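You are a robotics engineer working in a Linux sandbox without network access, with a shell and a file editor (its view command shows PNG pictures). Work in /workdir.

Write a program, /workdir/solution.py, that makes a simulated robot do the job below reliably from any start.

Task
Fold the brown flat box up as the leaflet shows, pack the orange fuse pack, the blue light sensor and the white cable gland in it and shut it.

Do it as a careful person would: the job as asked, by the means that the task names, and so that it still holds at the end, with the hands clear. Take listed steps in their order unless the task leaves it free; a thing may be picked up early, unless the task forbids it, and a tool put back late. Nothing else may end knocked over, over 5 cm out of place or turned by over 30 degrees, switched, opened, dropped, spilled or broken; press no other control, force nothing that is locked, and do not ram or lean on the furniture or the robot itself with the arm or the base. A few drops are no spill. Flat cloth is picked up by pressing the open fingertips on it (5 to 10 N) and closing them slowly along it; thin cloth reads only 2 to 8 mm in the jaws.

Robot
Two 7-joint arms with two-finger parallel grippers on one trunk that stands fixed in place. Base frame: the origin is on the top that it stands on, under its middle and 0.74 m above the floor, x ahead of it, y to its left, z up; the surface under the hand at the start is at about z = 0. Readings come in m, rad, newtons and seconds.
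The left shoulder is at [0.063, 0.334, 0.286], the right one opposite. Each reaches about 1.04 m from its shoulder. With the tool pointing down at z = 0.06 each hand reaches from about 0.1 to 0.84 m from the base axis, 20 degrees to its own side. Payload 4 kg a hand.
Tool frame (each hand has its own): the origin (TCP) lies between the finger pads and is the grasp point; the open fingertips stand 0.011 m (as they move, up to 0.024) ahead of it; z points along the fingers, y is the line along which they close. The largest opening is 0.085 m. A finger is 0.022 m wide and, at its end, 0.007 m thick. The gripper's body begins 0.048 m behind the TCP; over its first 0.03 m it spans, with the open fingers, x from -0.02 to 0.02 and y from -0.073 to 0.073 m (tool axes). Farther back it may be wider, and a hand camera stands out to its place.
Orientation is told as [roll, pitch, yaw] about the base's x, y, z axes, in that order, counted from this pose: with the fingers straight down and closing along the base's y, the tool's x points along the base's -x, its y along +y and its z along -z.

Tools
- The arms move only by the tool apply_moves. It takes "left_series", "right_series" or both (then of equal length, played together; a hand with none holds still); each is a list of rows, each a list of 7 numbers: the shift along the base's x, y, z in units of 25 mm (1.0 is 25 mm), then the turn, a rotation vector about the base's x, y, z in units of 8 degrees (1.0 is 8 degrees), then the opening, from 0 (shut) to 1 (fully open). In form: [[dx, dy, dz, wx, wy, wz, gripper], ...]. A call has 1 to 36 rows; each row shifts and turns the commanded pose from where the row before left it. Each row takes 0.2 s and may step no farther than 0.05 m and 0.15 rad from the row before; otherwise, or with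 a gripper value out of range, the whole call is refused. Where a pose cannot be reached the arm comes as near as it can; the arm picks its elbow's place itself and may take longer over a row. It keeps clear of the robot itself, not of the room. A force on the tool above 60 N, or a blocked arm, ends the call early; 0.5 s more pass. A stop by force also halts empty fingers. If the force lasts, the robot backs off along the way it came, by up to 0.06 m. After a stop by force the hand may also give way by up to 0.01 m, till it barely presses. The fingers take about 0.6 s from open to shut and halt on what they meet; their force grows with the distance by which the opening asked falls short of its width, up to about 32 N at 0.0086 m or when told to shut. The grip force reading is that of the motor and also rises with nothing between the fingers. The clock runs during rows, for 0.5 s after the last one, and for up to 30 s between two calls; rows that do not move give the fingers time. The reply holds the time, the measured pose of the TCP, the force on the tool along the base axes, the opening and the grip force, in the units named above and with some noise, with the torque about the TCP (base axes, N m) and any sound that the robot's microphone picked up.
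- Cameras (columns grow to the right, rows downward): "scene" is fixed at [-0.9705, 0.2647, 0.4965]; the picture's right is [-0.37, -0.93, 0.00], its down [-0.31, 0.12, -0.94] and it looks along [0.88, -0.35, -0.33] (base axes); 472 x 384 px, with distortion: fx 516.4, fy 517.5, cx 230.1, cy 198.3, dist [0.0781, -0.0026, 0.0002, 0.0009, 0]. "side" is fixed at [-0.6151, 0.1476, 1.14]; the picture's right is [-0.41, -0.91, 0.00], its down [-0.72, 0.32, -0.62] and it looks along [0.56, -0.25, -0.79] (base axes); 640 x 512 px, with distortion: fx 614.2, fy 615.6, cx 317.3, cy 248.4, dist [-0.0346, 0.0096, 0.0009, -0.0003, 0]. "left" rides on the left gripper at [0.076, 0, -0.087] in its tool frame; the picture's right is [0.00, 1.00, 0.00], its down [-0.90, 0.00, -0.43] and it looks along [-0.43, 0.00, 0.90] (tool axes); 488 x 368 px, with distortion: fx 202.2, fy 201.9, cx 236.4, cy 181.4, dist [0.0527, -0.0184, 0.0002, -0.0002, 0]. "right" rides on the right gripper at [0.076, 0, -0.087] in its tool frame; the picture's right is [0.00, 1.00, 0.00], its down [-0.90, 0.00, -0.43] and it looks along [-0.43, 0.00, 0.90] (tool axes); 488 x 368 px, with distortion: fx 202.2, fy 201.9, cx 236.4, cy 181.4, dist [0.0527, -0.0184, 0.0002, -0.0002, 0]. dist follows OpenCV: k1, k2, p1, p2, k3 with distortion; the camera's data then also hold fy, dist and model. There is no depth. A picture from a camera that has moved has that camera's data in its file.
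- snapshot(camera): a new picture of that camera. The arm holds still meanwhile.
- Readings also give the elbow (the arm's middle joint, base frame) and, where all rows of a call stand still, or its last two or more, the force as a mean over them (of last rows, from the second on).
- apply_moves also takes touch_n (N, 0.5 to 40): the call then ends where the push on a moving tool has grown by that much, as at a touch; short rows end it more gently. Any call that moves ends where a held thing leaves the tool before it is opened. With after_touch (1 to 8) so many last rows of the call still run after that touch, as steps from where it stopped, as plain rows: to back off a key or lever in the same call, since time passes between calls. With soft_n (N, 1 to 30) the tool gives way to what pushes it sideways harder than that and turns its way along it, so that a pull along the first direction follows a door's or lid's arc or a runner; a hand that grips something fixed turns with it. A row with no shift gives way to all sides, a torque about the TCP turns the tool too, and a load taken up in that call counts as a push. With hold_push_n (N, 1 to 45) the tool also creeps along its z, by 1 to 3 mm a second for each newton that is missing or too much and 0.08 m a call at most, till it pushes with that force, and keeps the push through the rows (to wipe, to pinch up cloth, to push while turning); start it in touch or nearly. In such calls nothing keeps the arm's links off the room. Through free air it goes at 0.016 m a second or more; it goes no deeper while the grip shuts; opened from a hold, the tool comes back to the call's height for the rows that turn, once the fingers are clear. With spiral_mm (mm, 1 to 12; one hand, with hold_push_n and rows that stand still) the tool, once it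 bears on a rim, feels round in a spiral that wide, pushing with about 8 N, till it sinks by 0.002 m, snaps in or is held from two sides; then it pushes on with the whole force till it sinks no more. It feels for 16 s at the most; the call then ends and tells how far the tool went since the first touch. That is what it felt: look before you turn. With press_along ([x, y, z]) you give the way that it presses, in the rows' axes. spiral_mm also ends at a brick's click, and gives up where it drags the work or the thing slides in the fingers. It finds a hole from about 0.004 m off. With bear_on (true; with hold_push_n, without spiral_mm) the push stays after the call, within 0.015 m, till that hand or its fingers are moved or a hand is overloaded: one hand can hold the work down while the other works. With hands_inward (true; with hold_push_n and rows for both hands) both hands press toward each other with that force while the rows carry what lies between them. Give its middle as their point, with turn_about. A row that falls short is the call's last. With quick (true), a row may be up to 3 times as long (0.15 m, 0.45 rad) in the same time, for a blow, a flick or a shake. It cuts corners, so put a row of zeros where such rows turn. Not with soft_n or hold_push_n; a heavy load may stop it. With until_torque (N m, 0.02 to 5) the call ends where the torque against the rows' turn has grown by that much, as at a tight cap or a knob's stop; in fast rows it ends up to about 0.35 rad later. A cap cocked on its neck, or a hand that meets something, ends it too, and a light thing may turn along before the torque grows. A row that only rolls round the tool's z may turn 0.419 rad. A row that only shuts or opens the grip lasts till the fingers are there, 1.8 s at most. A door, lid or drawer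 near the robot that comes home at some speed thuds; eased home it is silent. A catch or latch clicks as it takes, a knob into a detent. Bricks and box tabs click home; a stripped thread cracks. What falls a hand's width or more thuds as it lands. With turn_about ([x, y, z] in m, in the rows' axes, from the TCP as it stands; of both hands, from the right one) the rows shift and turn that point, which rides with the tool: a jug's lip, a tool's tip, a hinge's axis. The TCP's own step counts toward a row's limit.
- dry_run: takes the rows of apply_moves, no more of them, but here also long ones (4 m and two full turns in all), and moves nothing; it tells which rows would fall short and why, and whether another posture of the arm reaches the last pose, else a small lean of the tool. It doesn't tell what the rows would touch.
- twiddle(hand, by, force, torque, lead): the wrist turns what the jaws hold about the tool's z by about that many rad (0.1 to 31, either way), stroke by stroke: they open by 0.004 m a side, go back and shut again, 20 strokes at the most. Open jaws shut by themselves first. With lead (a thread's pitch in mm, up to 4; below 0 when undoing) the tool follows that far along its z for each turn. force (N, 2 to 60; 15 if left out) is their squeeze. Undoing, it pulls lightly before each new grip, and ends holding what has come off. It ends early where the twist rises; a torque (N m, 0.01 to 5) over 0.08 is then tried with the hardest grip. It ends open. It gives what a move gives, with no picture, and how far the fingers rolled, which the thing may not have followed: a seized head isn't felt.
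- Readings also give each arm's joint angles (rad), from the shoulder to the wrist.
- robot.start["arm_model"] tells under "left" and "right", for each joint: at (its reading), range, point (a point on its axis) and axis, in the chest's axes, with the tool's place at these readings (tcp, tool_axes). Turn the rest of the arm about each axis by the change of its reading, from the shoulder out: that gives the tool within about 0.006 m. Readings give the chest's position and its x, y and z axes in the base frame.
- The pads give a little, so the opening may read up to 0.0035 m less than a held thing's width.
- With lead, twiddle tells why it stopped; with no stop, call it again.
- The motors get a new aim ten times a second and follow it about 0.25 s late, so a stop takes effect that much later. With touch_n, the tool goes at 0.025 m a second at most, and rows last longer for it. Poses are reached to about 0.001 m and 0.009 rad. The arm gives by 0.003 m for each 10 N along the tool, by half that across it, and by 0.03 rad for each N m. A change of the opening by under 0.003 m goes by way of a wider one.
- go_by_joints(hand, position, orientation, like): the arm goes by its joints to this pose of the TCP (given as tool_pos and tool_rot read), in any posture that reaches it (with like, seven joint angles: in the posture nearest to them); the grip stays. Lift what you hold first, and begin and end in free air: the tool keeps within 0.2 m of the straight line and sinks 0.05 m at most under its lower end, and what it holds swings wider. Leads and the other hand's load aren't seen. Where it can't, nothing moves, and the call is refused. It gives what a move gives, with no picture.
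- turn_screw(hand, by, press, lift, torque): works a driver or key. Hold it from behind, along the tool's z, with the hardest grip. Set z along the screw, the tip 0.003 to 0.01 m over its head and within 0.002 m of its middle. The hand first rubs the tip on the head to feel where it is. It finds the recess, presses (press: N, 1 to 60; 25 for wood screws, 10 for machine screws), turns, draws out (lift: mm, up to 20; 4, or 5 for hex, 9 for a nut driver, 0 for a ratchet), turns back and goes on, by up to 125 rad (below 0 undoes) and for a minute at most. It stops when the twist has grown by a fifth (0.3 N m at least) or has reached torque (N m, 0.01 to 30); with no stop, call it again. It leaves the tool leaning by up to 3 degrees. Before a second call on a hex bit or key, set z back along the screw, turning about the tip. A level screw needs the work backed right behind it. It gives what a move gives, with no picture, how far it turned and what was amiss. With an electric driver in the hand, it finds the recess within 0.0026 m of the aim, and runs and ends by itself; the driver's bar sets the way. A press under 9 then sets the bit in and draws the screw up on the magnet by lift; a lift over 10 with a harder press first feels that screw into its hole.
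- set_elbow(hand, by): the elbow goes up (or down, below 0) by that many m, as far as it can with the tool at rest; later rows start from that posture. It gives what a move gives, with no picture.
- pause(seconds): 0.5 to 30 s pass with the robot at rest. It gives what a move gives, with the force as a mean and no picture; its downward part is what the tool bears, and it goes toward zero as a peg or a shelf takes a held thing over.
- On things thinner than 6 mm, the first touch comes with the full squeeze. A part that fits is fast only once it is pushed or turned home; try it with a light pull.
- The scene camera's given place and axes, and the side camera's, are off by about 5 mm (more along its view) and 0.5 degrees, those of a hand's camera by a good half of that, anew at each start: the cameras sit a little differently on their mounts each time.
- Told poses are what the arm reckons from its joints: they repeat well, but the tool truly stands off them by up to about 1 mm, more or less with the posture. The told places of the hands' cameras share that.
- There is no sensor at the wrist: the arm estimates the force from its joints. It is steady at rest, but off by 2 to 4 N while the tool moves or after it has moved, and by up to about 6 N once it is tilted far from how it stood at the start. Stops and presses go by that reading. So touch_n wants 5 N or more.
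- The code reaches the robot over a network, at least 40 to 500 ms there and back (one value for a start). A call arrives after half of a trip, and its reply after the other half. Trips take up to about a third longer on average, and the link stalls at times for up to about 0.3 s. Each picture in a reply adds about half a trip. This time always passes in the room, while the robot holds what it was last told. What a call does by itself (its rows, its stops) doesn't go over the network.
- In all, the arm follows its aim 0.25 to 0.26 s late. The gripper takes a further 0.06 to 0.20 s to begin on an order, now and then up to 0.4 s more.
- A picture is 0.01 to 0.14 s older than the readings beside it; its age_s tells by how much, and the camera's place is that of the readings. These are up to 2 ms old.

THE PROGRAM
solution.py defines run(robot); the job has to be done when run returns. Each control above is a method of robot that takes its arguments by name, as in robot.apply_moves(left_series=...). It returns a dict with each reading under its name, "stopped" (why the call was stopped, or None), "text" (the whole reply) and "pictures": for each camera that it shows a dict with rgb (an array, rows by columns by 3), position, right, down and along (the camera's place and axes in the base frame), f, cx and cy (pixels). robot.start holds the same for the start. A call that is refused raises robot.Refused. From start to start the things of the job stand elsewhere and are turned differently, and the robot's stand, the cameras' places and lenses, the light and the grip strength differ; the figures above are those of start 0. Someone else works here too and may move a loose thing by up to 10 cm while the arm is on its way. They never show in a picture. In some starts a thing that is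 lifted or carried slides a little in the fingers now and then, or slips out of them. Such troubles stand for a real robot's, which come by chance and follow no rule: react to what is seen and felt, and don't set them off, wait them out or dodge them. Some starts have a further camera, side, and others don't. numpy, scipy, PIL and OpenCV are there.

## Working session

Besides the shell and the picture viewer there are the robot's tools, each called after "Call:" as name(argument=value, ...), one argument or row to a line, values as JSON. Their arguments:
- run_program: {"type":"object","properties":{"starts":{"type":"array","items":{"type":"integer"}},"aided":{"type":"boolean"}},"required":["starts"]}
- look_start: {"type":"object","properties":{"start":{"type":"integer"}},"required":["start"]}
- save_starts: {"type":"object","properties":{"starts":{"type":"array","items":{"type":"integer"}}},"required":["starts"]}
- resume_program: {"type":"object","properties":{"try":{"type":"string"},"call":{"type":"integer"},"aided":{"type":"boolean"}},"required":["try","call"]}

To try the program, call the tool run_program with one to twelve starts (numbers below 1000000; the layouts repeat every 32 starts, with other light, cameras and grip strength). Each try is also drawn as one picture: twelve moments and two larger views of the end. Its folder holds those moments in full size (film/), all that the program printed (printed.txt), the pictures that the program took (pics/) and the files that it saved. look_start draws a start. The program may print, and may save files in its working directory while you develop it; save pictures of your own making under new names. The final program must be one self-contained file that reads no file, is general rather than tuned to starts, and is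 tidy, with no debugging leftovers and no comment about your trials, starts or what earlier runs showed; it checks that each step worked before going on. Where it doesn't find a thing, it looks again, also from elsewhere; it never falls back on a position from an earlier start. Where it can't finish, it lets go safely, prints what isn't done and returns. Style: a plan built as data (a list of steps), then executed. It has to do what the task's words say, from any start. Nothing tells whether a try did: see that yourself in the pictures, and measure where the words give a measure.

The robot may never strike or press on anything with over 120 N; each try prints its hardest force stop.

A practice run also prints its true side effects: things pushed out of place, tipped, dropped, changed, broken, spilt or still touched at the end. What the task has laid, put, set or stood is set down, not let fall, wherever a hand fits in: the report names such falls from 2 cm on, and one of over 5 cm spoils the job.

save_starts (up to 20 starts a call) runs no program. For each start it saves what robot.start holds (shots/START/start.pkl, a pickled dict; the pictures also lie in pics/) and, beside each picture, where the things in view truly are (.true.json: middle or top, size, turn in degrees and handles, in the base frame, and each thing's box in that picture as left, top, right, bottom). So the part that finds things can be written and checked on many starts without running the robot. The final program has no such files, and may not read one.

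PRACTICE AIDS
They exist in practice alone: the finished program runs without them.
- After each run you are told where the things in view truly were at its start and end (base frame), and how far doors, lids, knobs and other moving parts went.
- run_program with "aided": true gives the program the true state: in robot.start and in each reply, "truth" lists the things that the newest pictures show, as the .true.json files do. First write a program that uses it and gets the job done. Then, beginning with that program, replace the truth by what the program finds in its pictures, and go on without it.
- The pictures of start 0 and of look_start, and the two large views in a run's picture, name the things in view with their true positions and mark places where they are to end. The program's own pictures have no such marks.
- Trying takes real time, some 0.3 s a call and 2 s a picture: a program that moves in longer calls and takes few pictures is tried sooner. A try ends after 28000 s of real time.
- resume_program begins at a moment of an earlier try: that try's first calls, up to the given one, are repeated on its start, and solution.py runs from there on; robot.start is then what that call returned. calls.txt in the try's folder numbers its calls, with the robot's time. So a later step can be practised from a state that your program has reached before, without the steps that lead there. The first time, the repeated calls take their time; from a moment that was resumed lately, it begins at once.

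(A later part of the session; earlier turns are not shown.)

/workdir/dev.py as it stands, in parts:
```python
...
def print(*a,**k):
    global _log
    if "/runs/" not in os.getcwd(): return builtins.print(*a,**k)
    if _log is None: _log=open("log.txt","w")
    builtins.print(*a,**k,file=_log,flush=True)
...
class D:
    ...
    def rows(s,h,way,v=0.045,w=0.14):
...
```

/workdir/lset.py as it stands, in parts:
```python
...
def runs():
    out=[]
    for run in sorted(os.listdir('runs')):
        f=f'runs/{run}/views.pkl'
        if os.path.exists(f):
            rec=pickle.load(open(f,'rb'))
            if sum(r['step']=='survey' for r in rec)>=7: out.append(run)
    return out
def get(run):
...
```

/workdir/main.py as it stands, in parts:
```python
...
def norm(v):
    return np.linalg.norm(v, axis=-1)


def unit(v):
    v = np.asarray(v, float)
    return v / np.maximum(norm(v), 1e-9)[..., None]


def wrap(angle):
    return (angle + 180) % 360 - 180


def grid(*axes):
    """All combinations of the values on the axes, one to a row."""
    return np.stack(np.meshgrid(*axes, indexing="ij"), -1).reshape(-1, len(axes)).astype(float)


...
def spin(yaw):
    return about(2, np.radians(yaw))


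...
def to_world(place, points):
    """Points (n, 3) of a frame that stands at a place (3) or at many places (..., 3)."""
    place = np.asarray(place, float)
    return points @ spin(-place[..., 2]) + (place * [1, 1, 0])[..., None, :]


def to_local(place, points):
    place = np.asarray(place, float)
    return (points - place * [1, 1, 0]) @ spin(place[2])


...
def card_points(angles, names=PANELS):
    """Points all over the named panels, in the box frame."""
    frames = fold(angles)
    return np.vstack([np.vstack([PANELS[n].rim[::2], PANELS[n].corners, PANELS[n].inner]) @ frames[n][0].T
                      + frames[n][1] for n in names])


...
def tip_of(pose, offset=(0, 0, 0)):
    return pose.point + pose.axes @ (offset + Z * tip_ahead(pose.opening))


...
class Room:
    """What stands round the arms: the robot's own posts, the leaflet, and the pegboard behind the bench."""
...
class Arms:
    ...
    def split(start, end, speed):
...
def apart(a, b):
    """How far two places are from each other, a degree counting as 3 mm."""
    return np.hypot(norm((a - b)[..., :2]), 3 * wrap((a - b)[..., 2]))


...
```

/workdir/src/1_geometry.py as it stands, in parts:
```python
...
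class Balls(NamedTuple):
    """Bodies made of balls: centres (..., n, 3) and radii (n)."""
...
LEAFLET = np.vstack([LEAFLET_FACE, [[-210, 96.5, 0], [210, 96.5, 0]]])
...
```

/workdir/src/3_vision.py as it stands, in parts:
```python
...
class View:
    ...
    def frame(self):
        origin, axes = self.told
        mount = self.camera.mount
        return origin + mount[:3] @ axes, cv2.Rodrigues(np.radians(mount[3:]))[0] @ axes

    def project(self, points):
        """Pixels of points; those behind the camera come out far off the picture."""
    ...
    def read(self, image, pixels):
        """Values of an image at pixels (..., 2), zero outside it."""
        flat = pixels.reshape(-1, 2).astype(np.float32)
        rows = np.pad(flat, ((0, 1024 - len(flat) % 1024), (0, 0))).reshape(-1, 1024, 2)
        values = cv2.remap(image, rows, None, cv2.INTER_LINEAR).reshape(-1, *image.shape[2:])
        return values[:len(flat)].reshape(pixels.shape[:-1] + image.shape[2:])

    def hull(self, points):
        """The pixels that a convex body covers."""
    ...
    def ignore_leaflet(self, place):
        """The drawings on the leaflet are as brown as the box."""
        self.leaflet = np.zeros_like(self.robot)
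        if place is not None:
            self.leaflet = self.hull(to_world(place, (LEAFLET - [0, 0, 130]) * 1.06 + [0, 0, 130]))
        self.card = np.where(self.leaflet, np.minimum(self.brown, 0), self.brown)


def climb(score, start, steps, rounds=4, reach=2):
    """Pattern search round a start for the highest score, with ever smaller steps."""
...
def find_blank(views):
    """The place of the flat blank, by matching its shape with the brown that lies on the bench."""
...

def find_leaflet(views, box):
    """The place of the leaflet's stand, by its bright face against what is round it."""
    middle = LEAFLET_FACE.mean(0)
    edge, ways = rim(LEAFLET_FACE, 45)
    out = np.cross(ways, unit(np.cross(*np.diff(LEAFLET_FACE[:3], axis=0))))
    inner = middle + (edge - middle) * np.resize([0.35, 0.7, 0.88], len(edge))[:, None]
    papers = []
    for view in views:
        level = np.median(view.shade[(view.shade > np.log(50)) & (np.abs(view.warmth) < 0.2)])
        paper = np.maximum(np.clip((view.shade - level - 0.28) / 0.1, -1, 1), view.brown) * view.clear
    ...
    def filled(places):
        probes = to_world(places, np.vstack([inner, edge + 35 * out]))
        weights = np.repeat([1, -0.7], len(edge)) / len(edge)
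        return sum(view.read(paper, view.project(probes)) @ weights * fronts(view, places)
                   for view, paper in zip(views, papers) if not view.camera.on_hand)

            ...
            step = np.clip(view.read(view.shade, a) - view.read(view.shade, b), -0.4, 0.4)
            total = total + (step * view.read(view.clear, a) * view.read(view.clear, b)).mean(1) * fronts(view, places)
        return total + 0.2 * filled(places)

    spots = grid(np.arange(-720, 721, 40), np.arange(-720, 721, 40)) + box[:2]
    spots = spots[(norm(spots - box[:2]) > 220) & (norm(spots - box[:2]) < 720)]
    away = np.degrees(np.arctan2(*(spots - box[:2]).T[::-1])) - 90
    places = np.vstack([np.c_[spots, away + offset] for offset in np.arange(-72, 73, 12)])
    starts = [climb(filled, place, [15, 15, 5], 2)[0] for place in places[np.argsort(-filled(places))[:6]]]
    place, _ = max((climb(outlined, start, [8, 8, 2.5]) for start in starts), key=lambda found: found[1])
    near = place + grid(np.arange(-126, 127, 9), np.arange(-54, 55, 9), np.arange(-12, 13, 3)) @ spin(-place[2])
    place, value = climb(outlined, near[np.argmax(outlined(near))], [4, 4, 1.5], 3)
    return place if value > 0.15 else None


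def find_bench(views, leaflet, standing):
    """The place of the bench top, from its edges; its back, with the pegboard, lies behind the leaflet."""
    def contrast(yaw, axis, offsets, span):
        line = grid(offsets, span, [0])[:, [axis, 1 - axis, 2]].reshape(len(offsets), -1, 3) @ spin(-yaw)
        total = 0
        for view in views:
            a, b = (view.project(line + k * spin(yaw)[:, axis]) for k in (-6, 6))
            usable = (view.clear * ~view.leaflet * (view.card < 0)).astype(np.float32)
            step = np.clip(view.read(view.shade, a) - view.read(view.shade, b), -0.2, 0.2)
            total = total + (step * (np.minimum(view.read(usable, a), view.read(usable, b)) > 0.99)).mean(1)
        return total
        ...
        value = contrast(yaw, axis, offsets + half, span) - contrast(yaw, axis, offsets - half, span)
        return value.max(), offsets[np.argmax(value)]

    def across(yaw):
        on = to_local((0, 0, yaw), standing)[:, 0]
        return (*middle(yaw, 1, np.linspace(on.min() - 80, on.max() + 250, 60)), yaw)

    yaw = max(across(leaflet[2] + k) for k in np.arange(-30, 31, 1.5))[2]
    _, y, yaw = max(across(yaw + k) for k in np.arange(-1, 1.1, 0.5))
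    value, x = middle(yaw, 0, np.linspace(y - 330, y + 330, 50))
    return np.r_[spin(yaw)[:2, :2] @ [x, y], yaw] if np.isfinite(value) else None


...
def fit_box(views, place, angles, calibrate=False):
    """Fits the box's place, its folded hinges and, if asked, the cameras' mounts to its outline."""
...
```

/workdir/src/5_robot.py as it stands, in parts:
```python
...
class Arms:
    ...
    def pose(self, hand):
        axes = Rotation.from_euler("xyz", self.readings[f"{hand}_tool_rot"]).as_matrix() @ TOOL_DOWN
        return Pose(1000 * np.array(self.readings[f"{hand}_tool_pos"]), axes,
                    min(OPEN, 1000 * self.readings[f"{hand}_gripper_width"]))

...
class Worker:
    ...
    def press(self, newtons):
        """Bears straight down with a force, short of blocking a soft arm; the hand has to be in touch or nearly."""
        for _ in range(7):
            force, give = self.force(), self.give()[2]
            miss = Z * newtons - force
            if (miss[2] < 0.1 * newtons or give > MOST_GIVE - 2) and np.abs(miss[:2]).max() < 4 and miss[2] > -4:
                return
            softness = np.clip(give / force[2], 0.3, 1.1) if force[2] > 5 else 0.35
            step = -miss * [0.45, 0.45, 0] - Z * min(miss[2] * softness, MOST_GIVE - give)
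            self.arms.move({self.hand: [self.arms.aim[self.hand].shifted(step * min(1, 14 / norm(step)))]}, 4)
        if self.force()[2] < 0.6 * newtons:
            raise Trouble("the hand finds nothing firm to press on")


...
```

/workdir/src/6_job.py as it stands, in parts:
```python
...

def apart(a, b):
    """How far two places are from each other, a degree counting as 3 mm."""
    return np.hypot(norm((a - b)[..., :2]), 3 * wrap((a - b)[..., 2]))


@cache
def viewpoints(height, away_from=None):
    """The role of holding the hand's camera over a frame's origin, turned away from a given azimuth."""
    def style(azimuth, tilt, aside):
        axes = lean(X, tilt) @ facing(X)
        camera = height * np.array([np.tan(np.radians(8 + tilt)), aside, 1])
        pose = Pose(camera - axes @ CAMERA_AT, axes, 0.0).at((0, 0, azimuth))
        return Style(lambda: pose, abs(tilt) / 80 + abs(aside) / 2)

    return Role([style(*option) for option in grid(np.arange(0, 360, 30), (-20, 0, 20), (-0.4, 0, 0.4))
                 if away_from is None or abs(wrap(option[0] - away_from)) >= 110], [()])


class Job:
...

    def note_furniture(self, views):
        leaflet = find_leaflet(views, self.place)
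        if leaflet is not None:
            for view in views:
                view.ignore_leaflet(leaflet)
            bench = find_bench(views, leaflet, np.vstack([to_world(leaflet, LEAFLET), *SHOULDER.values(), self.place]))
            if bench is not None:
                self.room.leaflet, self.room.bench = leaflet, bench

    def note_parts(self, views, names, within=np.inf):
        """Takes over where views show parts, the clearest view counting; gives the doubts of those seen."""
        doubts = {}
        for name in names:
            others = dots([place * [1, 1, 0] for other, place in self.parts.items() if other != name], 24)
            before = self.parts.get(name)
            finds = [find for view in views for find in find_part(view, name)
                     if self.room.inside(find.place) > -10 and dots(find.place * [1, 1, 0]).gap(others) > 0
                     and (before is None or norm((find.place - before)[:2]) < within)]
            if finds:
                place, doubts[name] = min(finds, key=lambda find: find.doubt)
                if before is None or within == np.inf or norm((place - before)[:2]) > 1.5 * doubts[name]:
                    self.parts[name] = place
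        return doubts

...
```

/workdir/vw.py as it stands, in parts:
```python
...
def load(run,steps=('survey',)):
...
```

```bash
cd /workdir && cat > q2.py <<'E'
from lset import *
import sys
from multiprocessing import Pool
np.set_printoptions(precision=0,suppress=True)
def prep(run):
    try: A,B,R=get(run)
    except Exception as e: return run,None
    p0=find_blank(A); p0=R['box'] if p0 is None else p0
    for v in B: v.ignore_leaflet(R['leaflet'])
    p=fit_box(B,R['box'],{},calibrate=True).place
    return run,dict(p0=p0,p=p,mounts={v.rec['name']:v.camera.mount for v in A})
if __name__=='__main__':
    C=pickle.load(open('lset.pkl','rb'))
    todo=[r for r in runs() if r not in C]
    print(len(C),todo)
    with Pool(4) as P:
        for r,c in P.map(prep,todo):
            if c: C[r]=c
    pickle.dump(C,open('lset.pkl','wb')); print(len(C), sorted({int(r.split('start')[1].split('_')[0]) for r in C}))
E
time python3 q2.py; ls shots | tr '\n' ' '
```

```text
51 ['071_start101', '071_start104', '071_start117', '071_start118', '071_start127', '071_start133', '071_start136', '071_start149', '071_start150', '071_start159', '071_start89', '071_start90']
63 [1, 2, 3, 4, 5, 7, 8, 9, 10, 13, 14, 16, 19, 20, 21, 22, 23, 31, 32, 35, 38, 39, 41, 42, 43, 44, 46, 63, 69, 72, 86, 89, 90, 101, 104, 117, 118, 127, 133, 136, 149, 150, 159]
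0 1 10 11 12 13 14 15 16 17 18 19 2 20 21 22 23 24 25 26 27 28 29 3 30 31 4 5 6 7 8 9 
real	0m9.222s
user	0m16.795s
sys	0m0.668s
```

```bash
cd /workdir && cat > q3.py <<'E'
from lset import *
import sys
from multiprocessing import Pool
np.set_printoptions(precision=2,suppress=True,linewidth=200)
C=pickle.load(open('lset.pkl','rb'))
def scorers(views,box):
    middle = LEAFLET_FACE.mean(0)
    edge, ways = rim(LEAFLET_FACE, 45)
    out = np.cross(ways, unit(np.cross(*np.diff(LEAFLET_FACE[:3], axis=0))))
    inner = middle + (edge - middle) * np.resize([0.35, 0.7, 0.88], len(edge))[:, None]
    papers = []; arts=[]
    for view in views:
        level = np.median(view.shade[(view.shade > np.log(50)) & (np.abs(view.warmth) < 0.2)])
        paper = np.maximum(np.clip((view.shade - level - 0.28) / 0.1, -1, 1), view.brown) * view.clear
        art=(view.brown>0).astype(np.float32)
        for name in PANELS:
            h=view.hull(to_world(box, PANELS[name].corners)); paper[h] = -0.5; art[cv2.dilate(h.astype(np.uint8),np.ones((9,9)))>0]=0
        papers.append(cv2.GaussianBlur(paper.astype(np.float32), (0, 0), 2)); arts.append(cv2.GaussianBlur(art,(0,0),6))
    def fronts(view, places):
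        return ((view.frame()[0][:2] - places[:, :2]) * spin(places[:, 2])[:, :2, 1]).sum(1) < 0.5 * view.frame()[0][2]
    def filled(places,hands):
        probes = to_world(places, np.vstack([inner, edge + 35 * out]))
        weights = np.repeat([1, -0.7], len(edge)) / len(edge)
        return sum(view.read(paper, view.project(probes)) @ weights * fronts(view, places)
                   for view, paper in zip(views, papers) if view.camera.on_hand==hands)
    def drawn(places):
        probes=to_world(places,inner)
        return sum(view.read(art, view.project(probes)).mean(1) * fronts(view, places) for view, art in zip(views, arts))
    def outlined(places):
        total = 0
        for view in views:
            a, b = (view.project(to_world(places, edge + k * out)) for k in (-5, 7))
            step = np.clip(view.read(view.shade, a) - view.read(view.shade, b), -0.4, 0.4)
            total = total + (step * view.read(view.clear, a) * view.read(view.clear, b)).mean(1) * fronts(view, places)
        return total
    return filled,drawn,outlined
def one(arg):
    run,side=arg
    A,B,R=get(run); res=[]
    if not side: A=[v for v in A if v.rec['name']!='side']; B=[v for v in B if v.rec['name']!='side']
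    for k,(V,box) in enumerate(((A,C[run]['p0']),(A+B,C[run]['p']))):
        if k:
            for v in A: v.camera.mount=C[run]['mounts'][v.rec['name']]
        filled,drawn,outlined=scorers(V,box)
        spots = grid(np.arange(-720, 721, 40), np.arange(-720, 721, 40)) + box[:2]
        spots = spots[(norm(spots - box[:2]) > 220) & (norm(spots - box[:2]) < 720)]
        away = np.degrees(np.arctan2(*(spots - box[:2]).T[::-1])) - 90
        places = np.vstack([np.c_[spots, away + offset] for offset in np.arange(-72, 73, 12)])
        F=np.array([filled(places,False),filled(places,True),drawn(places)])
        far=(norm((places-R['leaflet'])[:,:2])>150)|(np.abs(wrap(places[:,2]-R['leaflet'][2]))>30)
        res.append((F.astype(np.float32),far))
    return arg,res
if __name__=='__main__':
    seen={}
    for run in C: seen[run.split('start')[1]]=run
    with Pool(2) as P: out=dict(P.map(one,[(r,s) for r in seen.values() for s in (1,0)]))
    pickle.dump(out,open('/tmp/q3.pkl','wb'))
E
time OMP_NUM_THREADS=1 python3 q3.py
cat > q4.py <<'E'
import pickle,numpy as np
out=pickle.load(open('/tmp/q3.pkl','rb'))
for k in (0,1):
  for w in ((1,0,0),(1,1,0),(1,0,2),(1,1,2),(1,1,4),(1,.5,3),(1,1,8),(0,0,1)):
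    m=[]
    for arg,res in out.items():
        F,far=res[k]; s=np.array(w)@F; m.append(((s[~far].max()-s[far].max())/max(abs(s.max()),1e-6),arg[0][4:]+'s'*arg[1]))
    m.sort(); print(k,w,[(round(float(a),2),b[5:]) for a,b in m[:9]])
E
python3 q4.py
```

```text
0 (1, 0, 0) [(-0.82, '149'), (-0.35, '118'), (-0.18, '21'), (-0.17, '149s'), (-0.12, '86'), (-0.07, '159'), (-0.05, '117'), (-0.03, '72'), (-0.01, '7s')]
0 (1, 1, 0) [(-0.84, '149'), (-0.44, '21'), (-0.25, '149s'), (-0.24, '118'), (-0.18, '117'), (-0.12, '86'), (-0.07, '159'), (-0.03, '72'), (-0.01, '2')]
0 (1, 0, 2) [(-0.84, '149'), (-0.36, '118'), (-0.23, '117'), (-0.23, '22'), (-0.17, '104'), (-0.14, '21'), (-0.09, '86'), (-0.08, '31'), (-0.06, '118s')]
0 (1, 1, 2) [(-0.85, '149'), (-0.36, '118'), (-0.3, '21'), (-0.23, '117'), (-0.23, '22'), (-0.17, '104'), (-0.09, '86'), (-0.08, '31'), (-0.07, '2s')]
0 (1, 1, 4) [(-0.86, '149'), (-0.47, '118'), (-0.37, '117'), (-0.37, '22'), (-0.29, '21'), (-0.27, '104'), (-0.25, '118s'), (-0.23, '63'), (-0.22, '31')]
0 (1, 0.5, 3) [(-0.84, '149'), (-0.43, '118'), (-0.34, '117'), (-0.32, '22'), (-0.23, '21'), (-0.23, '104'), (-0.17, '118s'), (-0.17, '31'), (-0.16, '63')]
0 (1, 1, 8) [(-0.88, '149'), (-0.57, '118'), (-0.47, '22'), (-0.42, '21'), (-0.42, '117'), (-0.38, '118s'), (-0.36, '63'), (-0.35, '104'), (-0.32, '127')]
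0 (0, 0, 1) [(-1.0, '149'), (-0.67, '118'), (-0.64, '22'), (-0.57, '21'), (-0.53, '118s'), (-0.52, '127'), (-0.49, '63'), (-0.47, '104'), (-0.44, '117')]
1 (1, 0, 0) [(-0.84, '149'), (-0.34, '149s'), (-0.31, '118'), (-0.1, '21'), (-0.09, '118s'), (-0.04, '159'), (-0.03, '86'), (0.0, '69'), (0.0, '117')]
1 (1, 1, 0) [(-0.16, '69'), (-0.11, '149'), (-0.06, '86'), (0.03, '159'), (0.04, '118'), (0.05, '101'), (0.06, '133'), (0.08, '118s'), (0.09, '72')]
1 (1, 0, 2) [(-0.57, '149'), (-0.32, '118'), (-0.15, '118s'), (-0.04, '69'), (-0.02, '101'), (-0.01, '5'), (-0.0, '63'), (0.01, '159'), (0.01, '22')]
1 (1, 1, 2) [(-0.13, '118'), (-0.11, '69'), (-0.0, '86'), (-0.0, '149'), (0.01, '118s'), (0.02, '133'), (0.03, '150'), (0.06, '159'), (0.07, '117')]
1 (1, 1, 4) [(-0.33, '118'), (-0.18, '118s'), (-0.08, '86s'), (-0.08, '22'), (-0.07, '63'), (-0.06, '69'), (-0.06, '104'), (-0.06, '149'), (-0.04, '150')]
1 (1, 0.5, 3) [(-0.35, '118'), (-0.17, '118s'), (-0.15, '149'), (-0.06, '69'), (-0.05, '63'), (-0.05, '22'), (-0.04, '86s'), (-0.03, '5'), (-0.03, '101')]
1 (1, 1, 8) [(-0.47, '118'), (-0.33, '118s'), (-0.27, '22'), (-0.22, '63'), (-0.21, '86s'), (-0.17, '104'), (-0.15, '149'), (-0.11, '5'), (-0.11, '69')]
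1 (0, 0, 1) [(-0.6, '118'), (-0.54, '118s'), (-0.51, '22'), (-0.46, '63'), (-0.41, '86s'), (-0.36, '127'), (-0.33, '22s'), (-0.33, '159'), (-0.32, '104')]
real	0m55.455s
user	1m37.223s
sys	0m10.248s
```

```bash
cd /workdir && cat > q5.py <<'E'
from q3 import *
import time
def bench_scores(views,standing):
    us=[(view.clear * (view.card < 0)).astype(np.float32) for view in views]
    def contrast(yaw, axis, offsets, span):
        line = grid(offsets, span, [0])[:, [axis, 1 - axis, 2]].reshape(len(offsets), -1, 3) @ spin(-yaw)
        total = 0
        for view,usable in zip(views,us):
            a, b = (view.project(line + k * spin(yaw)[:, axis]) for k in (-6, 6))
            step = np.clip(view.read(view.shade, a) - view.read(view.shade, b), -0.2, 0.2)
            total = total + (step * (np.minimum(view.read(usable, a), view.read(usable, b)) > 0.99)).mean(1)
        return total
    def middle(yaw, axis, span):
        on = to_local((0, 0, yaw), standing)[:, axis]
        half = BENCH_HALF[axis]
        offsets = np.arange(on.max() - half - 10, on.min() + half + 11, 4.0)
        if not len(offsets):
            return -9, 0
        value = contrast(yaw, axis, offsets + half, span) - contrast(yaw, axis, offsets - half, span)
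        return value.max(), offsets[np.argmax(value)]
    def across(yaw):
        on = to_local((0, 0, yaw), standing)[:, 0]
        v,y=middle(yaw, 1, np.linspace(on.min() - 80, on.max() + 250, 60))
        if v<-8: return v,0,yaw,0,0
        u,x=middle(yaw, 0, np.linspace(y - 330, y + 330, 50))
        return v,u,yaw,x,y
    return np.array([across(y) for y in np.arange(-180,0,1.5)])
def one(arg):
    run,side=arg
    A,B,R=get(run); res=[]
    if not side: A=[v for v in A if v.rec['name']!='side']; B=[v for v in B if v.rec['name']!='side']
    for k,(V,box) in enumerate(((A,C[run]['p0']),(A+B,C[run]['p']))):
        if k:
            for v in A: v.camera.mount=C[run]['mounts'][v.rec['name']]
        t=time.time()
        S=bench_scores(V,np.vstack([*SHOULDER.values(),to_world(box,card_points({})[::50])]))
        near=np.abs(wrap(2*(S[:,2]-R['bench'][2]))/2)<6
        s=S[:,0]+0.5*S[:,1]
        res.append((round(S[near,0].max(),2),round(S[~near,0].max(),2),round(s[near].max(),2),round(s[~near].max(),2),round(time.time()-t,1)))
    return arg,np.array(res).ravel()
if __name__=='__main__':
    seen={}
    for run in C: seen[run.split('start')[1]]=run
    with Pool(2) as P: out=dict(P.map(one,[(r,s) for r in seen.values() for s in (1,0)]))
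    for a,r in sorted(out.items(),key=lambda kv:kv[1][7]/max(kv[1][8],.01))[:20]: print(a,r)
    print()
    for a,r in sorted(out.items(),key=lambda kv:kv[1][2]/max(kv[1][3],.01))[:20]: print(a,r)
E
time OMP_NUM_THREADS=1 python3 q5.py
```

```text
('063_start4', 0) [0.01 0.08 0.05 0.1  0.5  0.05 0.27 0.2  0.29 1.4 ]
('066_start42', 0) [0.21 0.24 0.26 0.28 0.6  0.43 0.44 0.6  0.56 1.6 ]
('066_start43', 0) [0.11 0.12 0.15 0.14 0.6  0.23 0.23 0.34 0.27 1.7 ]
('063_start4', 1) [0.02 0.11 0.13 0.15 0.7  0.06 0.31 0.46 0.36 1.7 ]
('066_start42', 1) [0.26 0.26 0.32 0.31 0.8  0.6  0.5  0.86 0.65 2.  ]
('057_start10', 1) [0.27 0.18 0.43 0.26 0.8  0.57 0.36 0.87 0.55 2.  ]
('057_start10', 0) [0.18 0.13 0.23 0.14 0.6  0.35 0.23 0.49 0.3  1.6 ]
('066_start43', 1) [0.19 0.14 0.26 0.17 0.9  0.4  0.27 0.6  0.35 2.2 ]
('057_start7', 0) [0.2  0.16 0.24 0.2  0.6  0.41 0.26 0.62 0.36 1.7 ]
('066_start32', 0) [0.13 0.06 0.17 0.09 1.3  0.3  0.19 0.45 0.26 3.6 ]
('057_start3', 0) [0.12 0.12 0.17 0.14 0.8  0.33 0.27 0.55 0.31 2.1 ]
('063_start1', 0) [0.15 0.07 0.19 0.11 0.6  0.28 0.17 0.43 0.24 1.7 ]
('066_start35', 0) [0.09 0.13 0.17 0.15 0.9  0.27 0.25 0.54 0.3  2.3 ]
('071_start149', 0) [0.34 0.06 0.4  0.21 1.3  0.93 0.24 1.04 0.54 3.6 ]
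('066_start39', 0) [0.15 0.12 0.23 0.14 0.6  0.28 0.22 0.59 0.3  1.6 ]
('063_start13', 0) [0.16 0.15 0.25 0.18 1.2  0.45 0.24 0.61 0.31 3.2 ]
('057_start7', 1) [0.18 0.17 0.28 0.22 0.9  0.6  0.29 0.99 0.5  2.1 ]
('063_start8', 0) [0.22 0.09 0.24 0.11 1.1  0.52 0.26 0.59 0.29 2.6 ]
('063_start1', 1) [0.18 0.08 0.25 0.11 0.9  0.36 0.18 0.58 0.28 2.2 ]
('066_start41', 0) [0.15 0.13 0.22 0.15 1.   0.24 0.14 0.44 0.21 2.5 ]

('063_start4', 0) [0.01 0.08 0.05 0.1  0.5  0.05 0.27 0.2  0.29 1.4 ]
('063_start4', 1) [0.02 0.11 0.13 0.15 0.7  0.06 0.31 0.46 0.36 1.7 ]
('066_start42', 0) [0.21 0.24 0.26 0.28 0.6  0.43 0.44 0.6  0.56 1.6 ]
('066_start42', 1) [0.26 0.26 0.32 0.31 0.8  0.6  0.5  0.86 0.65 2.  ]
('066_start43', 0) [0.11 0.12 0.15 0.14 0.6  0.23 0.23 0.34 0.27 1.7 ]
('066_start35', 0) [0.09 0.13 0.17 0.15 0.9  0.27 0.25 0.54 0.3  2.3 ]
('057_start7', 0) [0.2  0.16 0.24 0.2  0.6  0.41 0.26 0.62 0.36 1.7 ]
('057_start3', 0) [0.12 0.12 0.17 0.14 0.8  0.33 0.27 0.55 0.31 2.1 ]
('057_start7', 1) [0.18 0.17 0.28 0.22 0.9  0.6  0.29 0.99 0.5  2.1 ]
('063_start16', 0) [0.18 0.14 0.21 0.16 0.5  0.48 0.23 0.59 0.25 1.3 ]
('063_start13', 0) [0.16 0.15 0.25 0.18 1.2  0.45 0.24 0.61 0.31 3.2 ]
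('071_start127', 1) [0.19 0.16 0.26 0.18 1.2  0.92 0.26 1.22 0.31 2.9 ]
('066_start41', 0) [0.15 0.13 0.22 0.15 1.   0.24 0.14 0.44 0.21 2.5 ]
('049_start14', 0) [0.2  0.13 0.25 0.17 0.6  0.59 0.23 0.76 0.3  1.6 ]
('071_start127', 0) [0.16 0.14 0.24 0.16 0.9  0.71 0.24 0.92 0.26 2.3 ]
('066_start43', 1) [0.19 0.14 0.26 0.17 0.9  0.4  0.27 0.6  0.35 2.2 ]
('063_start19', 0) [0.21 0.14 0.34 0.22 0.9  0.62 0.28 0.9  0.42 2.2 ]
('063_start19', 1) [0.22 0.15 0.39 0.25 1.2  0.67 0.31 1.03 0.47 2.9 ]
('066_start46', 0) [0.17 0.12 0.24 0.15 0.6  0.44 0.25 0.67 0.3  1.7 ]
('057_start10', 0) [0.18 0.13 0.23 0.14 0.6  0.35 0.23 0.49 0.3  1.6 ]
real	2m48.701s
user	5m19.891s
sys	0m4.150s
```

```bash
cd /workdir && cat > q6.py <<'E'
from q3 import *
import time
def bench(views, leaflet, standing):
    us=[(view.clear * ~view.leaflet * (view.card < 0)).astype(np.float32) for view in views]
    def contrast(yaw, axis, offsets, span):
        line = grid(offsets, span, [0])[:, [axis, 1 - axis, 2]].reshape(len(offsets), -1, 3) @ spin(-yaw)
        total = 0
        for view,usable in zip(views,us):
            a, b = (view.project(line + k * spin(yaw)[:, axis]) for k in (-6, 6))
            step = np.clip(view.read(view.shade, a) - view.read(view.shade, b), -0.2, 0.2)
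            total = total + (step * (np.minimum(view.read(usable, a), view.read(usable, b)) > 0.99)).mean(1)
        return total
    def middle(yaw, axis, span):
        on = to_local((0, 0, yaw), standing)[:, axis]
        half = BENCH_HALF[axis]
        offsets = np.arange(on.max() - half - 10, on.min() + half + 11, 4.0)
        if not len(offsets):
            return -np.inf, 0
        value = contrast(yaw, axis, offsets + half, span) - contrast(yaw, axis, offsets - half, span)
        return value.max(), offsets[np.argmax(value)]
    def across(yaw):
        on = to_local((0, 0, yaw), standing)[:, 0]
        return (*middle(yaw, 1, np.linspace(on.min() - 80, on.max() + 250, 60)), yaw)
    yaw = max(across(leaflet[2] + k) for k in np.arange(-30, 31, 1.5))[2]
    v, y, yaw = max(across(yaw + k) for k in np.arange(-1, 1.1, 0.5))
    value, x = middle(yaw, 0, np.linspace(y - 330, y + 330, 50))
    return v,value,np.r_[spin(yaw)[:2, :2] @ [x, y], yaw]
def one(arg):
    run,side=arg
    A,B,R=get(run); res=[]
    if not side: A=[v for v in A if v.rec['name']!='side']; B=[v for v in B if v.rec['name']!='side']
    for k,(V,box) in enumerate(((A,C[run]['p0']),(A+B,C[run]['p']))):
        if k:
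            for v in A: v.camera.mount=C[run]['mounts'][v.rec['name']]
        fl,drawn,ol=scorers(V,box)
        filled=lambda p: fl(p,False)+fl(p,True)
        outlined=lambda p: ol(p)+0.2*filled(p)
        spots = grid(np.arange(-720, 721, 40), np.arange(-720, 721, 40)) + box[:2]
        spots = spots[(norm(spots - box[:2]) > 220) & (norm(spots - box[:2]) < 720)]
        away = np.degrees(np.arctan2(*(spots - box[:2]).T[::-1])) - 90
        places = np.vstack([np.c_[spots, away + offset] for offset in np.arange(-72, 73, 12)])
        places=places[np.argsort(-filled(places))]; rows=[]
        for _ in range(5):
            start=climb(filled, places[0], [15, 15, 5], 2)[0]
            places=places[(apart(places,places[0])>150)&(apart(places,start)>150)]
            place,_=climb(outlined, start, [8, 8, 2.5],2)
            near = place + grid(np.arange(-126, 127, 9), np.arange(-54, 55, 9), np.arange(-12, 13, 3)) @ spin(-place[2])
            place, value = climb(outlined, near[np.argmax(outlined(near))], [4, 4, 1.5], 3)
            for v in V: v.ignore_leaflet(place)
            a,b,bp=bench(V,place,np.vstack([to_world(place, LEAFLET), *SHOULDER.values(), box]))
            rows.append([ol(place[None])[0],filled(place[None])[0],drawn(place[None])[0],a,b,apart(place,R['leaflet']),apart(bp,R['bench'])])
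        res.append(np.array(rows))
    return arg,res
if __name__=='__main__':
    seen={}
    for run in C: seen[run.split('start')[1]]=run
    with Pool(2) as P: out=dict(P.map(one,[(r,s) for r in seen.values() for s in (1,0)],1))
    pickle.dump(out,open('/tmp/q6.pkl','wb'))
E
time OMP_NUM_THREADS=1 timeout 570 python3 q6.py
```

```text
real	4m4.981s
user	7m51.559s
sys	0m12.612s
```

```bash
cd /workdir && tail -60 runs/071_start104/log.txt | cut -c1-200; grep -E "^==|>>" runs/071_start104/log.txt
```

```text
  check False
>> shut the lid: not yet as it should be
>> shut the lid: the hands do not reach the work
   #480 t1051 snaps left
   #481 t1051 snaps right
  hinges {'bw': (18, 36.0), 'lid': (18, -0.6)} lead 2757
  hinges {'bw': (22, 36.0), 'lid': (14, -0.6)} lead 2732
  fit True n141 sh0.97 d0.9 moved [-0.   0.2 -0. ] err [-1.1  1.  -0.6]
  bring ease 1.00 box [   8.  209. -162.] [('r', 103, 0.0, 'z', [0.0, 0.0, -1.0], 'x', [0.9, -0.5, 0.0])]
   #482 t1057 go_by  r[ 17.3  10.7 238.8] w0 F[ 0.  0. -0.]
   #483 t1057 snaps right
  hinges {'bw': (20, 36.0), 'lid': (16, -0.6)} lead 5526
  hinges {'bw': (20, 36.0), 'lid': (16, -0.6)} lead 5509
  fit True n279 sh0.96 d0.7 moved [-0.1  0.  -0. ] err [-1.2  1.  -0.6]
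  check False
>> shut the lid: not yet as it should be
>> shut the lid: the hands do not reach the work
   #484 t1057 snaps left
   #485 t1057 snaps right
  hinges {'bw': (25, 36.0), 'lid': (11, -0.6)} lead 2997
  hinges {'bw': (22, 36.0), 'lid': (11, -0.6)} lead 2736
  fit True n139 sh0.94 d0.9 moved [ 0.1 -0.3 -0.2] err [-1.   0.7 -0.8]
  bring ease 1.00 box [   9.  209. -162.] [('r', 103, 0.0, 'z', [0.0, 0.0, -1.0], 'x', [0.9, -0.5, 0.0])]
   #486 t1062 go_by  r[ 17.3  10.7 238.8] w0 F[ 0.  0. -0.]
   #487 t1062 snaps right
  hinges {'bw': (18, 36.0), 'lid': (18, -0.6)} lead 5390
  hinges {'bw': (20, 36.0), 'lid': (16, -0.6)} lead 5521
  fit True n281 sh0.96 d0.7 moved [-0.1  0.2  0.2] err [-1.2  0.9 -0.6]
  check False
>> shut the lid: not yet as it should be
>> shut the lid: the hands do not reach the work
   #488 t1062 snaps left
   #489 t1062 snaps right
  hinges {'bw': (18, 36.0), 'lid': (18, -0.6)} lead 2730
  hinges {'bw': (20, 36.0), 'lid': (16, -0.6)} lead 2786
  fit True n137 sh0.94 d0.9 moved [-0. -0. -0.] err [-1.2  0.9 -0.6]
  bring ease 1.00 box [   8.  209. -162.] [('r', 103, 0.0, 'z', [0.0, 0.0, -1.0], 'x', [0.9, -0.5, 0.0])]
   #490 t1068 go_by  r[ 17.3  10.7 238.8] w0 F[ 0. -0. -0.]
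   #491 t1068 snaps right
  hinges {'bw': (18, 36.0), 'lid': (18, -0.6)} lead 5502
  hinges {'bw': (20, 36.0), 'lid': (16, -0.6)} lead 5582
  fit True n280 sh0.95 d0.7 moved [ 0. -0. -0.] err [-1.1  0.8 -0.6]
  check False
>> shut the lid: not yet as it should be
>> shut the lid: the hands do not reach the work
   #492 t1068 snaps left
   #493 t1068 snaps right
  hinges {'bw': (25, 36.0), 'lid': (11, -0.6)} lead 2998
  hinges {'bw': (20, 36.0), 'lid': (16, -0.6)} lead 2738
  fit True n140 sh0.95 d0.9 moved [ 0.3  0.  -0. ] err [-0.8  0.9 -0.7]
  bring ease 1.00 box [   9.  209. -162.] [('r', 103, 0.0, 'z', [0.0, 0.0, -1.0], 'x', [0.9, -0.5, 0.0])]
   #494 t1074 go_by  r[ 17.3  10.7 238.8] w0 F[ 0. -0. -0.]
   #495 t1074 snaps right
  hinges {'bw': (20, 36.0), 'lid': (16, -0.6)} lead 5522
  hinges {'bw': (20, 36.0), 'lid': (16, -0.6)} lead 5522
  fit True n281 sh0.96 d0.7 moved [-0.2 -0.   0. ] err [-1.   0.8 -0.7]
  check False
>> shut the lid: not yet as it should be
>> GAVE UP at shut the lid
== end 15 call 495 t1074 wall 1782
== 0 fold the sides up call 14 t32 wall 49
== 1 turn the left back ear in call 71 t162 wall 287
== 2 turn the right back ear in call 103 t248 wall 427
== 3 turn the left front ear in call 140 t325 wall 568
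== 4 turn the right front ear in call 165 t379 wall 661
== 5 crease the front wall call 233 t527 wall 884
== 6 roll the inner wall in and lock its tabs call 275 t633 wall 1064
== 7 see that the left back ear is still in call 329 t725 wall 1218
== 8 see that the right back ear is still in call 331 t725 wall 1222
== 9 fold the lid's wings call 333 t725 wall 1225
== 10 fold the lid's flap call 370 t815 wall 1376
== 11 fold the back wall up call 398 t871 wall 1468
== 12 pack the orange fuse pack call 413 t910 wall 1529
== 13 pack the blue light sensor call 429 t947 wall 1577
== 14 pack the white cable gland call 445 t986 wall 1628
== 15 shut the lid call 462 t1026 wall 1681
>> shut the lid: the hands do not reach the work
>> shut the lid: not yet as it should be
>> shut the lid: the hands do not reach the work
>> shut the lid: not yet as it should be
>> shut the lid: the hands do not reach the work
>> shut the lid: not yet as it should be
>> shut the lid: the hands do not reach the work
>> shut the lid: not yet as it should be
>> shut the lid: the hands do not reach the work
>> shut the lid: not yet as it should be
>> shut the lid: the hands do not reach the work
>> shut the lid: not yet as it should be
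>> shut the lid: the hands do not reach the work
>> shut the lid: not yet as it should be
>> shut the lid: the hands do not reach the work
>> shut the lid: not yet as it should be
>> GAVE UP at shut the lid
== end 15 call 495 t1074 wall 1782
```

```bash
cd /workdir && cat > q7.py <<'E'
import pickle,numpy as np
np.set_printoptions(precision=2,suppress=True,linewidth=200)
out=pickle.load(open('/tmp/q6.pkl','rb'))
for k in (0,1):
  print('no true candidate',[a for a,r in out.items() if r[k][:,5].min()>70])
  for w in ((1,.2,0,0,0),(1,0,0,0,0),(1,.2,.4,0,0),(1,.2,0,1,.5),(1,.2,0,.5,.25),(1,.2,0.4,1,.5)):
    m=[]
    for arg,res in out.items():
        r=res[k].copy(); r[:,3:5]=r[:,3:5].clip(-1,9); s=r[:,:5]@w; good=r[:,5]<70
        if good.any(): m.append(((s[good].max()-s[r[:,5]>150].max(initial=0))/max(abs(s.max()),1e-6),arg[0][9:]+'s'*arg[1]))
    m.sort(); print(k,w,[(round(float(a),2),b) for a,b in m[:8]])
for a in out:
    if a[0].endswith(('149','118')): print(a); print(out[a][0]); print(out[a][1])
E
python3 q7.py
```

```text
no true candidate [('066_start21', 0), ('071_start118', 0), ('071_start149', 0)]
0 (1, 0.2, 0, 0, 0) [(-0.21, '117'), (-0.14, '149s'), (0.11, '86'), (0.14, '21s'), (0.15, '32'), (0.15, '72'), (0.15, '118s'), (0.24, '159')]
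0 (1, 0, 0, 0, 0) [(-0.02, '149s'), (0.01, '117'), (0.08, '21s'), (0.15, '32'), (0.17, '159'), (0.24, '127s'), (0.32, '72'), (0.33, '23')]
0 (1, 0.2, 0.4, 0, 0) [(-0.15, '117'), (-0.05, '149s'), (-0.02, '104'), (0.08, '118s'), (0.12, '32'), (0.13, '72'), (0.15, '86'), (0.15, '21s')]
0 (1, 0.2, 0, 1, 0.5) [(0.22, '117'), (0.24, '32'), (0.24, '104s'), (0.27, '149s'), (0.33, '72s'), (0.34, '3'), (0.36, '127'), (0.36, '72')]
0 (1, 0.2, 0, 0.5, 0.25) [(0.09, '117'), (0.2, '32'), (0.21, '149s'), (0.27, '104s'), (0.28, '72'), (0.31, '118s'), (0.32, '127'), (0.33, '127s')]
0 (1, 0.2, 0.4, 1, 0.5) [(0.2, '32'), (0.21, '104s'), (0.24, '117'), (0.28, '3'), (0.31, '149s'), (0.33, '72s'), (0.33, '2'), (0.33, '127')]
no true candidate [('071_start149', 0)]
1 (1, 0.2, 0, 0, 0) [(0.07, '118'), (0.15, '149s'), (0.18, '21'), (0.23, '69'), (0.33, '133'), (0.34, '86'), (0.37, '22'), (0.37, '159')]
1 (1, 0, 0, 0, 0) [(0.17, '149s'), (0.2, '118'), (0.39, '86'), (0.42, '21'), (0.43, '21s'), (0.53, '22s'), (0.54, '69'), (0.55, '159')]
1 (1, 0.2, 0.4, 0, 0) [(0.09, '118'), (0.14, '69'), (0.23, '149s'), (0.25, '21'), (0.28, '133'), (0.29, '86'), (0.29, '118s'), (0.32, '101')]
1 (1, 0.2, 0, 1, 0.5) [(0.16, '86'), (0.26, '159'), (0.28, '118'), (0.29, '104'), (0.31, '104s'), (0.37, '118s'), (0.42, '8s'), (0.44, '150')]
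1 (1, 0.2, 0, 0.5, 0.25) [(0.21, '118'), (0.24, '86'), (0.34, '159'), (0.37, '104'), (0.39, '118s'), (0.4, '104s'), (0.4, '69'), (0.42, '150')]
1 (1, 0.2, 0.4, 1, 0.5) [(0.18, '86'), (0.27, '104'), (0.27, '159'), (0.28, '118'), (0.29, '104s'), (0.38, '118s'), (0.38, '8s'), (0.42, '69')]
('071_start118', 1)
[[  0.28   1.47   0.18   0.27   0.17  31.95  55.61]
 [  0.18   1.51   0.27   0.04   0.05 188.13 150.68]
 [  0.15   1.01   0.17   0.04   0.05 196.54 409.95]
 [  0.1    1.24   0.21   0.27   0.17  51.74  52.66]
 [  0.16   0.92   0.03   0.01   0.03 931.03 757.94]]
[[  0.8    2.91   0.36   0.78   0.46  20.06  16.51]
 [  0.32   2.78   0.52   0.12   0.05 187.43 138.94]
 [  0.26   2.55   0.29   0.1    0.17 210.69 378.4 ]
 [  0.32   2.39   0.16   0.62   0.2  885.02 530.19]
 [  0.48   3.13   0.41   0.77   0.46  12.65  16.53]]
('071_start118', 0)
[[  0.12   0.67   0.     0.03   0.04 988.92 742.61]
 [  0.05   0.72   0.18   0.01   0.02 192.09 417.38]
 [  0.17   0.77   0.06   0.12   0.02 677.66 538.12]
 [  0.16   0.5    0.03   -inf   0.04 813.11 402.76]
 [  0.07   0.66   0.15   0.01   0.02 207.72 426.59]]
[[  0.4    1.49   0.18   0.66   0.24  21.41   8.37]
 [  0.32   1.44   0.16   0.13   0.06 913.6  748.54]
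 [  0.14   1.47   0.46   0.03   0.04 182.95 276.17]
 [  0.15   1.52   0.25   0.07   0.14 273.28 408.61]
 [  0.28   1.81   0.13   0.39   0.07 791.78 531.98]]
('071_start149', 1)
[[   0.28    1.44    0.05    -inf    0.03  843.77  458.85]
 [   0.16    1.51    0.02    0.36    0.01  896.15  470.8 ]
 [   0.29    1.4     0.05    -inf    0.04  848.94  365.2 ]
 [   0.28    1.03    0.17    0.54    0.24   35.56   12.95]
 [   0.08    1.18    0.04    0.08    0.02 1042.26  711.72]]
[[  0.87   3.4    0.52   1.25   0.42  34.54  17.9 ]
 [  0.72   2.99   0.1    -inf   0.07 848.03 450.04]
 [  0.72   2.98   0.1    -inf   0.07 849.63 454.74]
 [  0.32   2.59   0.05   0.29   0.03 846.27 393.56]
 [  0.16   2.42   0.57   0.08   0.1  317.84 458.33]]
('071_start149', 0)
[[  0.2    0.86   0.05   -inf   0.02 810.57 452.61]
 [  0.11   1.1    0.04   0.04   0.01 686.13 364.84]
 [  0.14   1.     0.05   -inf   0.02 907.21 369.97]
 [  0.13   0.78   0.02   0.01   0.03 866.05 716.27]
 [  0.1    1.1    0.04   0.04   0.01 685.35 418.37]]
[[  0.43   1.93   0.1    -inf   0.05 848.87 373.96]
 [  0.43   1.94   0.09   -inf   0.05 798.12 434.25]
 [  0.1    2.02   0.24   0.91   0.25 101.63  20.33]
 [  0.23   1.8    0.07   0.29   0.06 949.59 661.97]
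 [  0.28   1.97   0.12   0.69   0.02 753.77 381.46]]
```

```bash
cd /workdir && python3 - <<'E'
import re
p='src/3_vision.py'; s=open(p).read()
s=s.replace('''def find_leaflet(views, box):
    """The place of the leaflet's stand, by its bright face against what is round it."""''','''def find_leaflets(views, box):
    """Likely places of the leaflet's stand, each with its worth, by its bright face against what is round it."""''')
s=s.replace('''                   for view, paper in zip(views, papers) if not view.camera.on_hand)''','''                   for view, paper in zip(views, papers))''')
old=s[s.index("    starts = [climb(filled, place, [15, 15, 5], 2)[0]"):s.index("def find_bench")]
new='''    places = places[np.argsort(-filled(places))]
    slides = grid(np.arange(-126, 127, 9), np.arange(-54, 55, 9), np.arange(-12, 13, 3))
    for _ in range(8):
        place, _ = climb(filled, places[0], [15, 15, 5], 2)
        places = places[(apart(places, places[0]) > 130) & (apart(places, place) > 130)]
        near = place + slides @ spin(-place[2])
        yield climb(outlined, near[np.argmax(outlined(near))], [6, 6, 2])


'''
s=s.replace(old,new)
s=s.replace('''    """The place of the bench top, from its edges; its back, with the pegboard, lies behind the leaflet."""
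''','''    """The place of the bench top, by its edges, and its worth; its back, with the pegboard, is behind the leaflet."""
    bare = [(view.clear * ~view.leaflet * (view.card < 0)).astype(np.float32) for view in views]

''')
s=s.replace('''        for view in views:
            a, b = (view.project(line + k * spin(yaw)[:, axis]) for k in (-6, 6))
            usable = (view.clear * ~view.leaflet * (view.card < 0)).astype(np.float32)
''','''        for view, usable in zip(views, bare):
            a, b = (view.project(line + k * spin(yaw)[:, axis]) for k in (-6, 6))
''')
s=s.replace('''    _, y, yaw = max(across(yaw + k) for k in np.arange(-1, 1.1, 0.5))
    value, x = middle(yaw, 0, np.linspace(y - 330, y + 330, 50))
    return np.r_[spin(yaw)[:2, :2] @ [x, y], yaw] if np.isfinite(value) else None
''','''    long_edges, y, yaw = max(across(yaw + k) for k in np.arange(-1, 1.1, 0.5))
    ends, x = middle(yaw, 0, np.linspace(y - 330, y + 330, 50))
    return np.r_[spin(yaw)[:2, :2] @ [x, y], yaw], long_edges + ends / 2
''')
open(p,'w').write(s)
p='src/6_job.py'; s=open(p).read()
ap=s[s.index("def apart(a, b):"):s.index("@cache\ndef viewpoints")]
s=s.replace(ap,'')
old=s[s.index("    def note_furniture"):s.index("    def note_parts")]
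new='''    def note_furniture(self, views):
        """Takes over the leaflet and the bench that fit the views best together, if they fit well enough."""
        best = 0.3
        for leaflet, face in find_leaflets(views, self.place):
            for view in views:
                view.ignore_leaflet(leaflet)
            standing = np.vstack([to_world(leaflet, LEAFLET), *SHOULDER.values(), self.place])
            bench, edges = find_bench(views, leaflet, standing)
            if face + edges > best:
                best, self.room.leaflet, self.room.bench = face + edges, leaflet, bench
        for view in views:
            view.ignore_leaflet(self.room.leaflet)

'''
s=s.replace(old,new)
open(p,'w').write(s)
open('/tmp/ap.txt','w').write(ap)
E
grep -n "^def \|^class " src/1_geometry.py; sed -n '/^def between/,/^def [a-z]*(/p' src/1_geometry.py
```

```text
23:class Trouble(Exception):
27:class Refusal(Trouble):
33:def sin(angle):
37:def cos(angle):
41:def norm(v):
45:def unit(v):
50:def wrap(angle):
54:def grid(*axes):
59:def turn(axis, angle):
63:def about(axis, rad):
74:def spin(yaw):
78:def flipped(R):
82:def rotvec(R):
86:def to_world(place, points):
92:def to_local(place, points):
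97:def rim(corners, step):
107:def between(start, end, share):
112:class Balls(NamedTuple):
123:def joined(bodies):
127:def dots(points, radius=0.0):
139:class Part(NamedTuple):
149:class Panel:
168:def blank():
197:def fold(angles, place=(0, 0, 0)):
210:def card_points(angles, names=PANELS):
217:def branch(name):
222:def cast(origin, rays, frames, names=PANELS):
def between(start, end, share):
    """The place a share of the way from one place to another, turning the short way round."""
    return start + np.concatenate([(end - start)[..., :2], wrap(end - start)[..., 2:]], -1) * share


class Balls(NamedTuple):
    """Bodies made of balls: centres (..., n, 3) and radii (n)."""
    centres: np.ndarray
    radii: np.ndarray

    def gap(self, other):
        """The least gap between each of these bodies and one other body."""
        gaps = cdist(self.centres.reshape(-1, 3), other.centres) - other.radii
        return (gaps.min(1, initial=np.inf).reshape(self.centres.shape[:-1]) - self.radii).min(-1)


def joined(bodies):
```

```bash
cd /workdir && python3 - <<'E'
p='src/1_geometry.py'; s=open(p).read()
s=s.replace("class Balls(NamedTuple):",open('/tmp/ap.txt').read()+"class Balls(NamedTuple):")
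open(p,'w').write(s)
p='src/5_robot.py'; s=open(p).read()
s=s.replace('''                return
            softness =''','''                return
            if tip_of(self.arms.pose(self.hand))[2] < -4:
                break
            softness =''')
open(p,'w').write(s)
E
./build; cat > l3.py <<'E'
from lset import *
from multiprocessing import Pool
import time
np.set_printoptions(precision=0,suppress=True)
C=pickle.load(open('lset.pkl','rb'))
def one(arg):
    run,side=arg; A,B,R=get(run); job=Job.__new__(Job); job.room=Room()
    if not side: A=[v for v in A if v.rec['name']!='side']; B=[v for v in B if v.rec['name']!='side']
    e=lambda l,k: np.full(3,999) if l is None else np.r_[to_local(R[k],l*[1,1,0])[:2],wrap(l[2]-R[k][2])]
    job.place=C[run]['p0']; job.note_furniture(A); a=e(job.room.leaflet,'leaflet'),e(job.room.bench,'bench')
    for v in A: v.camera.mount=C[run]['mounts'][v.rec['name']]
    t=time.time(); job.place=C[run]['p']; job.note_furniture(A+B)
    b=e(job.room.leaflet,'leaflet'),e(job.room.bench,'bench')
    if max(np.abs(np.array(a+b)*[1,1,5]).max(1)/[60,90,35,35])>1: print(run,side,*a,'|',*b,round(time.time()-t),flush=True)
if __name__=='__main__':
    seen={}
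    for run in C: seen[run.split('start')[1]]=run
    with Pool(2) as P: P.map(one,[(r,s) for r in seen.values() for s in (1,0)],1)
E
time OMP_NUM_THREADS=1 timeout 570 python3 l3.py
```

```text
066_start21 0 [ 340. -378.  -39.] [ 46. -65. -17.] | [-25. -26.  -3.] [ -4. -10.   0.] 8
066_start32 0 [53. 39.  0.] [ 5.  8. -0.] | [3. 2. 0.] [-70.  -1.   0.] 7
066_start32 1 [-4. -3.  1.] [-70.   1.  -0.] | [-1.  2. -0.] [-70.   3.   0.] 9
071_start118 0 [ 599. -457.   -5.] [532.  -5.  -4.] | [18. -2.  1.] [ 8.  5. -0.] 6
071_start136 1 [-67.   1. -11.] [-34.   5.  -1.] | [1. 1. 0.] [-25.   1.   0.] 10
071_start149 0 [ 403. -483. -178.] [ 388.    2. -179.] | [-52. -58. -22.] [-20.  -6.   1.] 7
real	8m4.202s
user	15m37.268s
sys	0m18.199s
```

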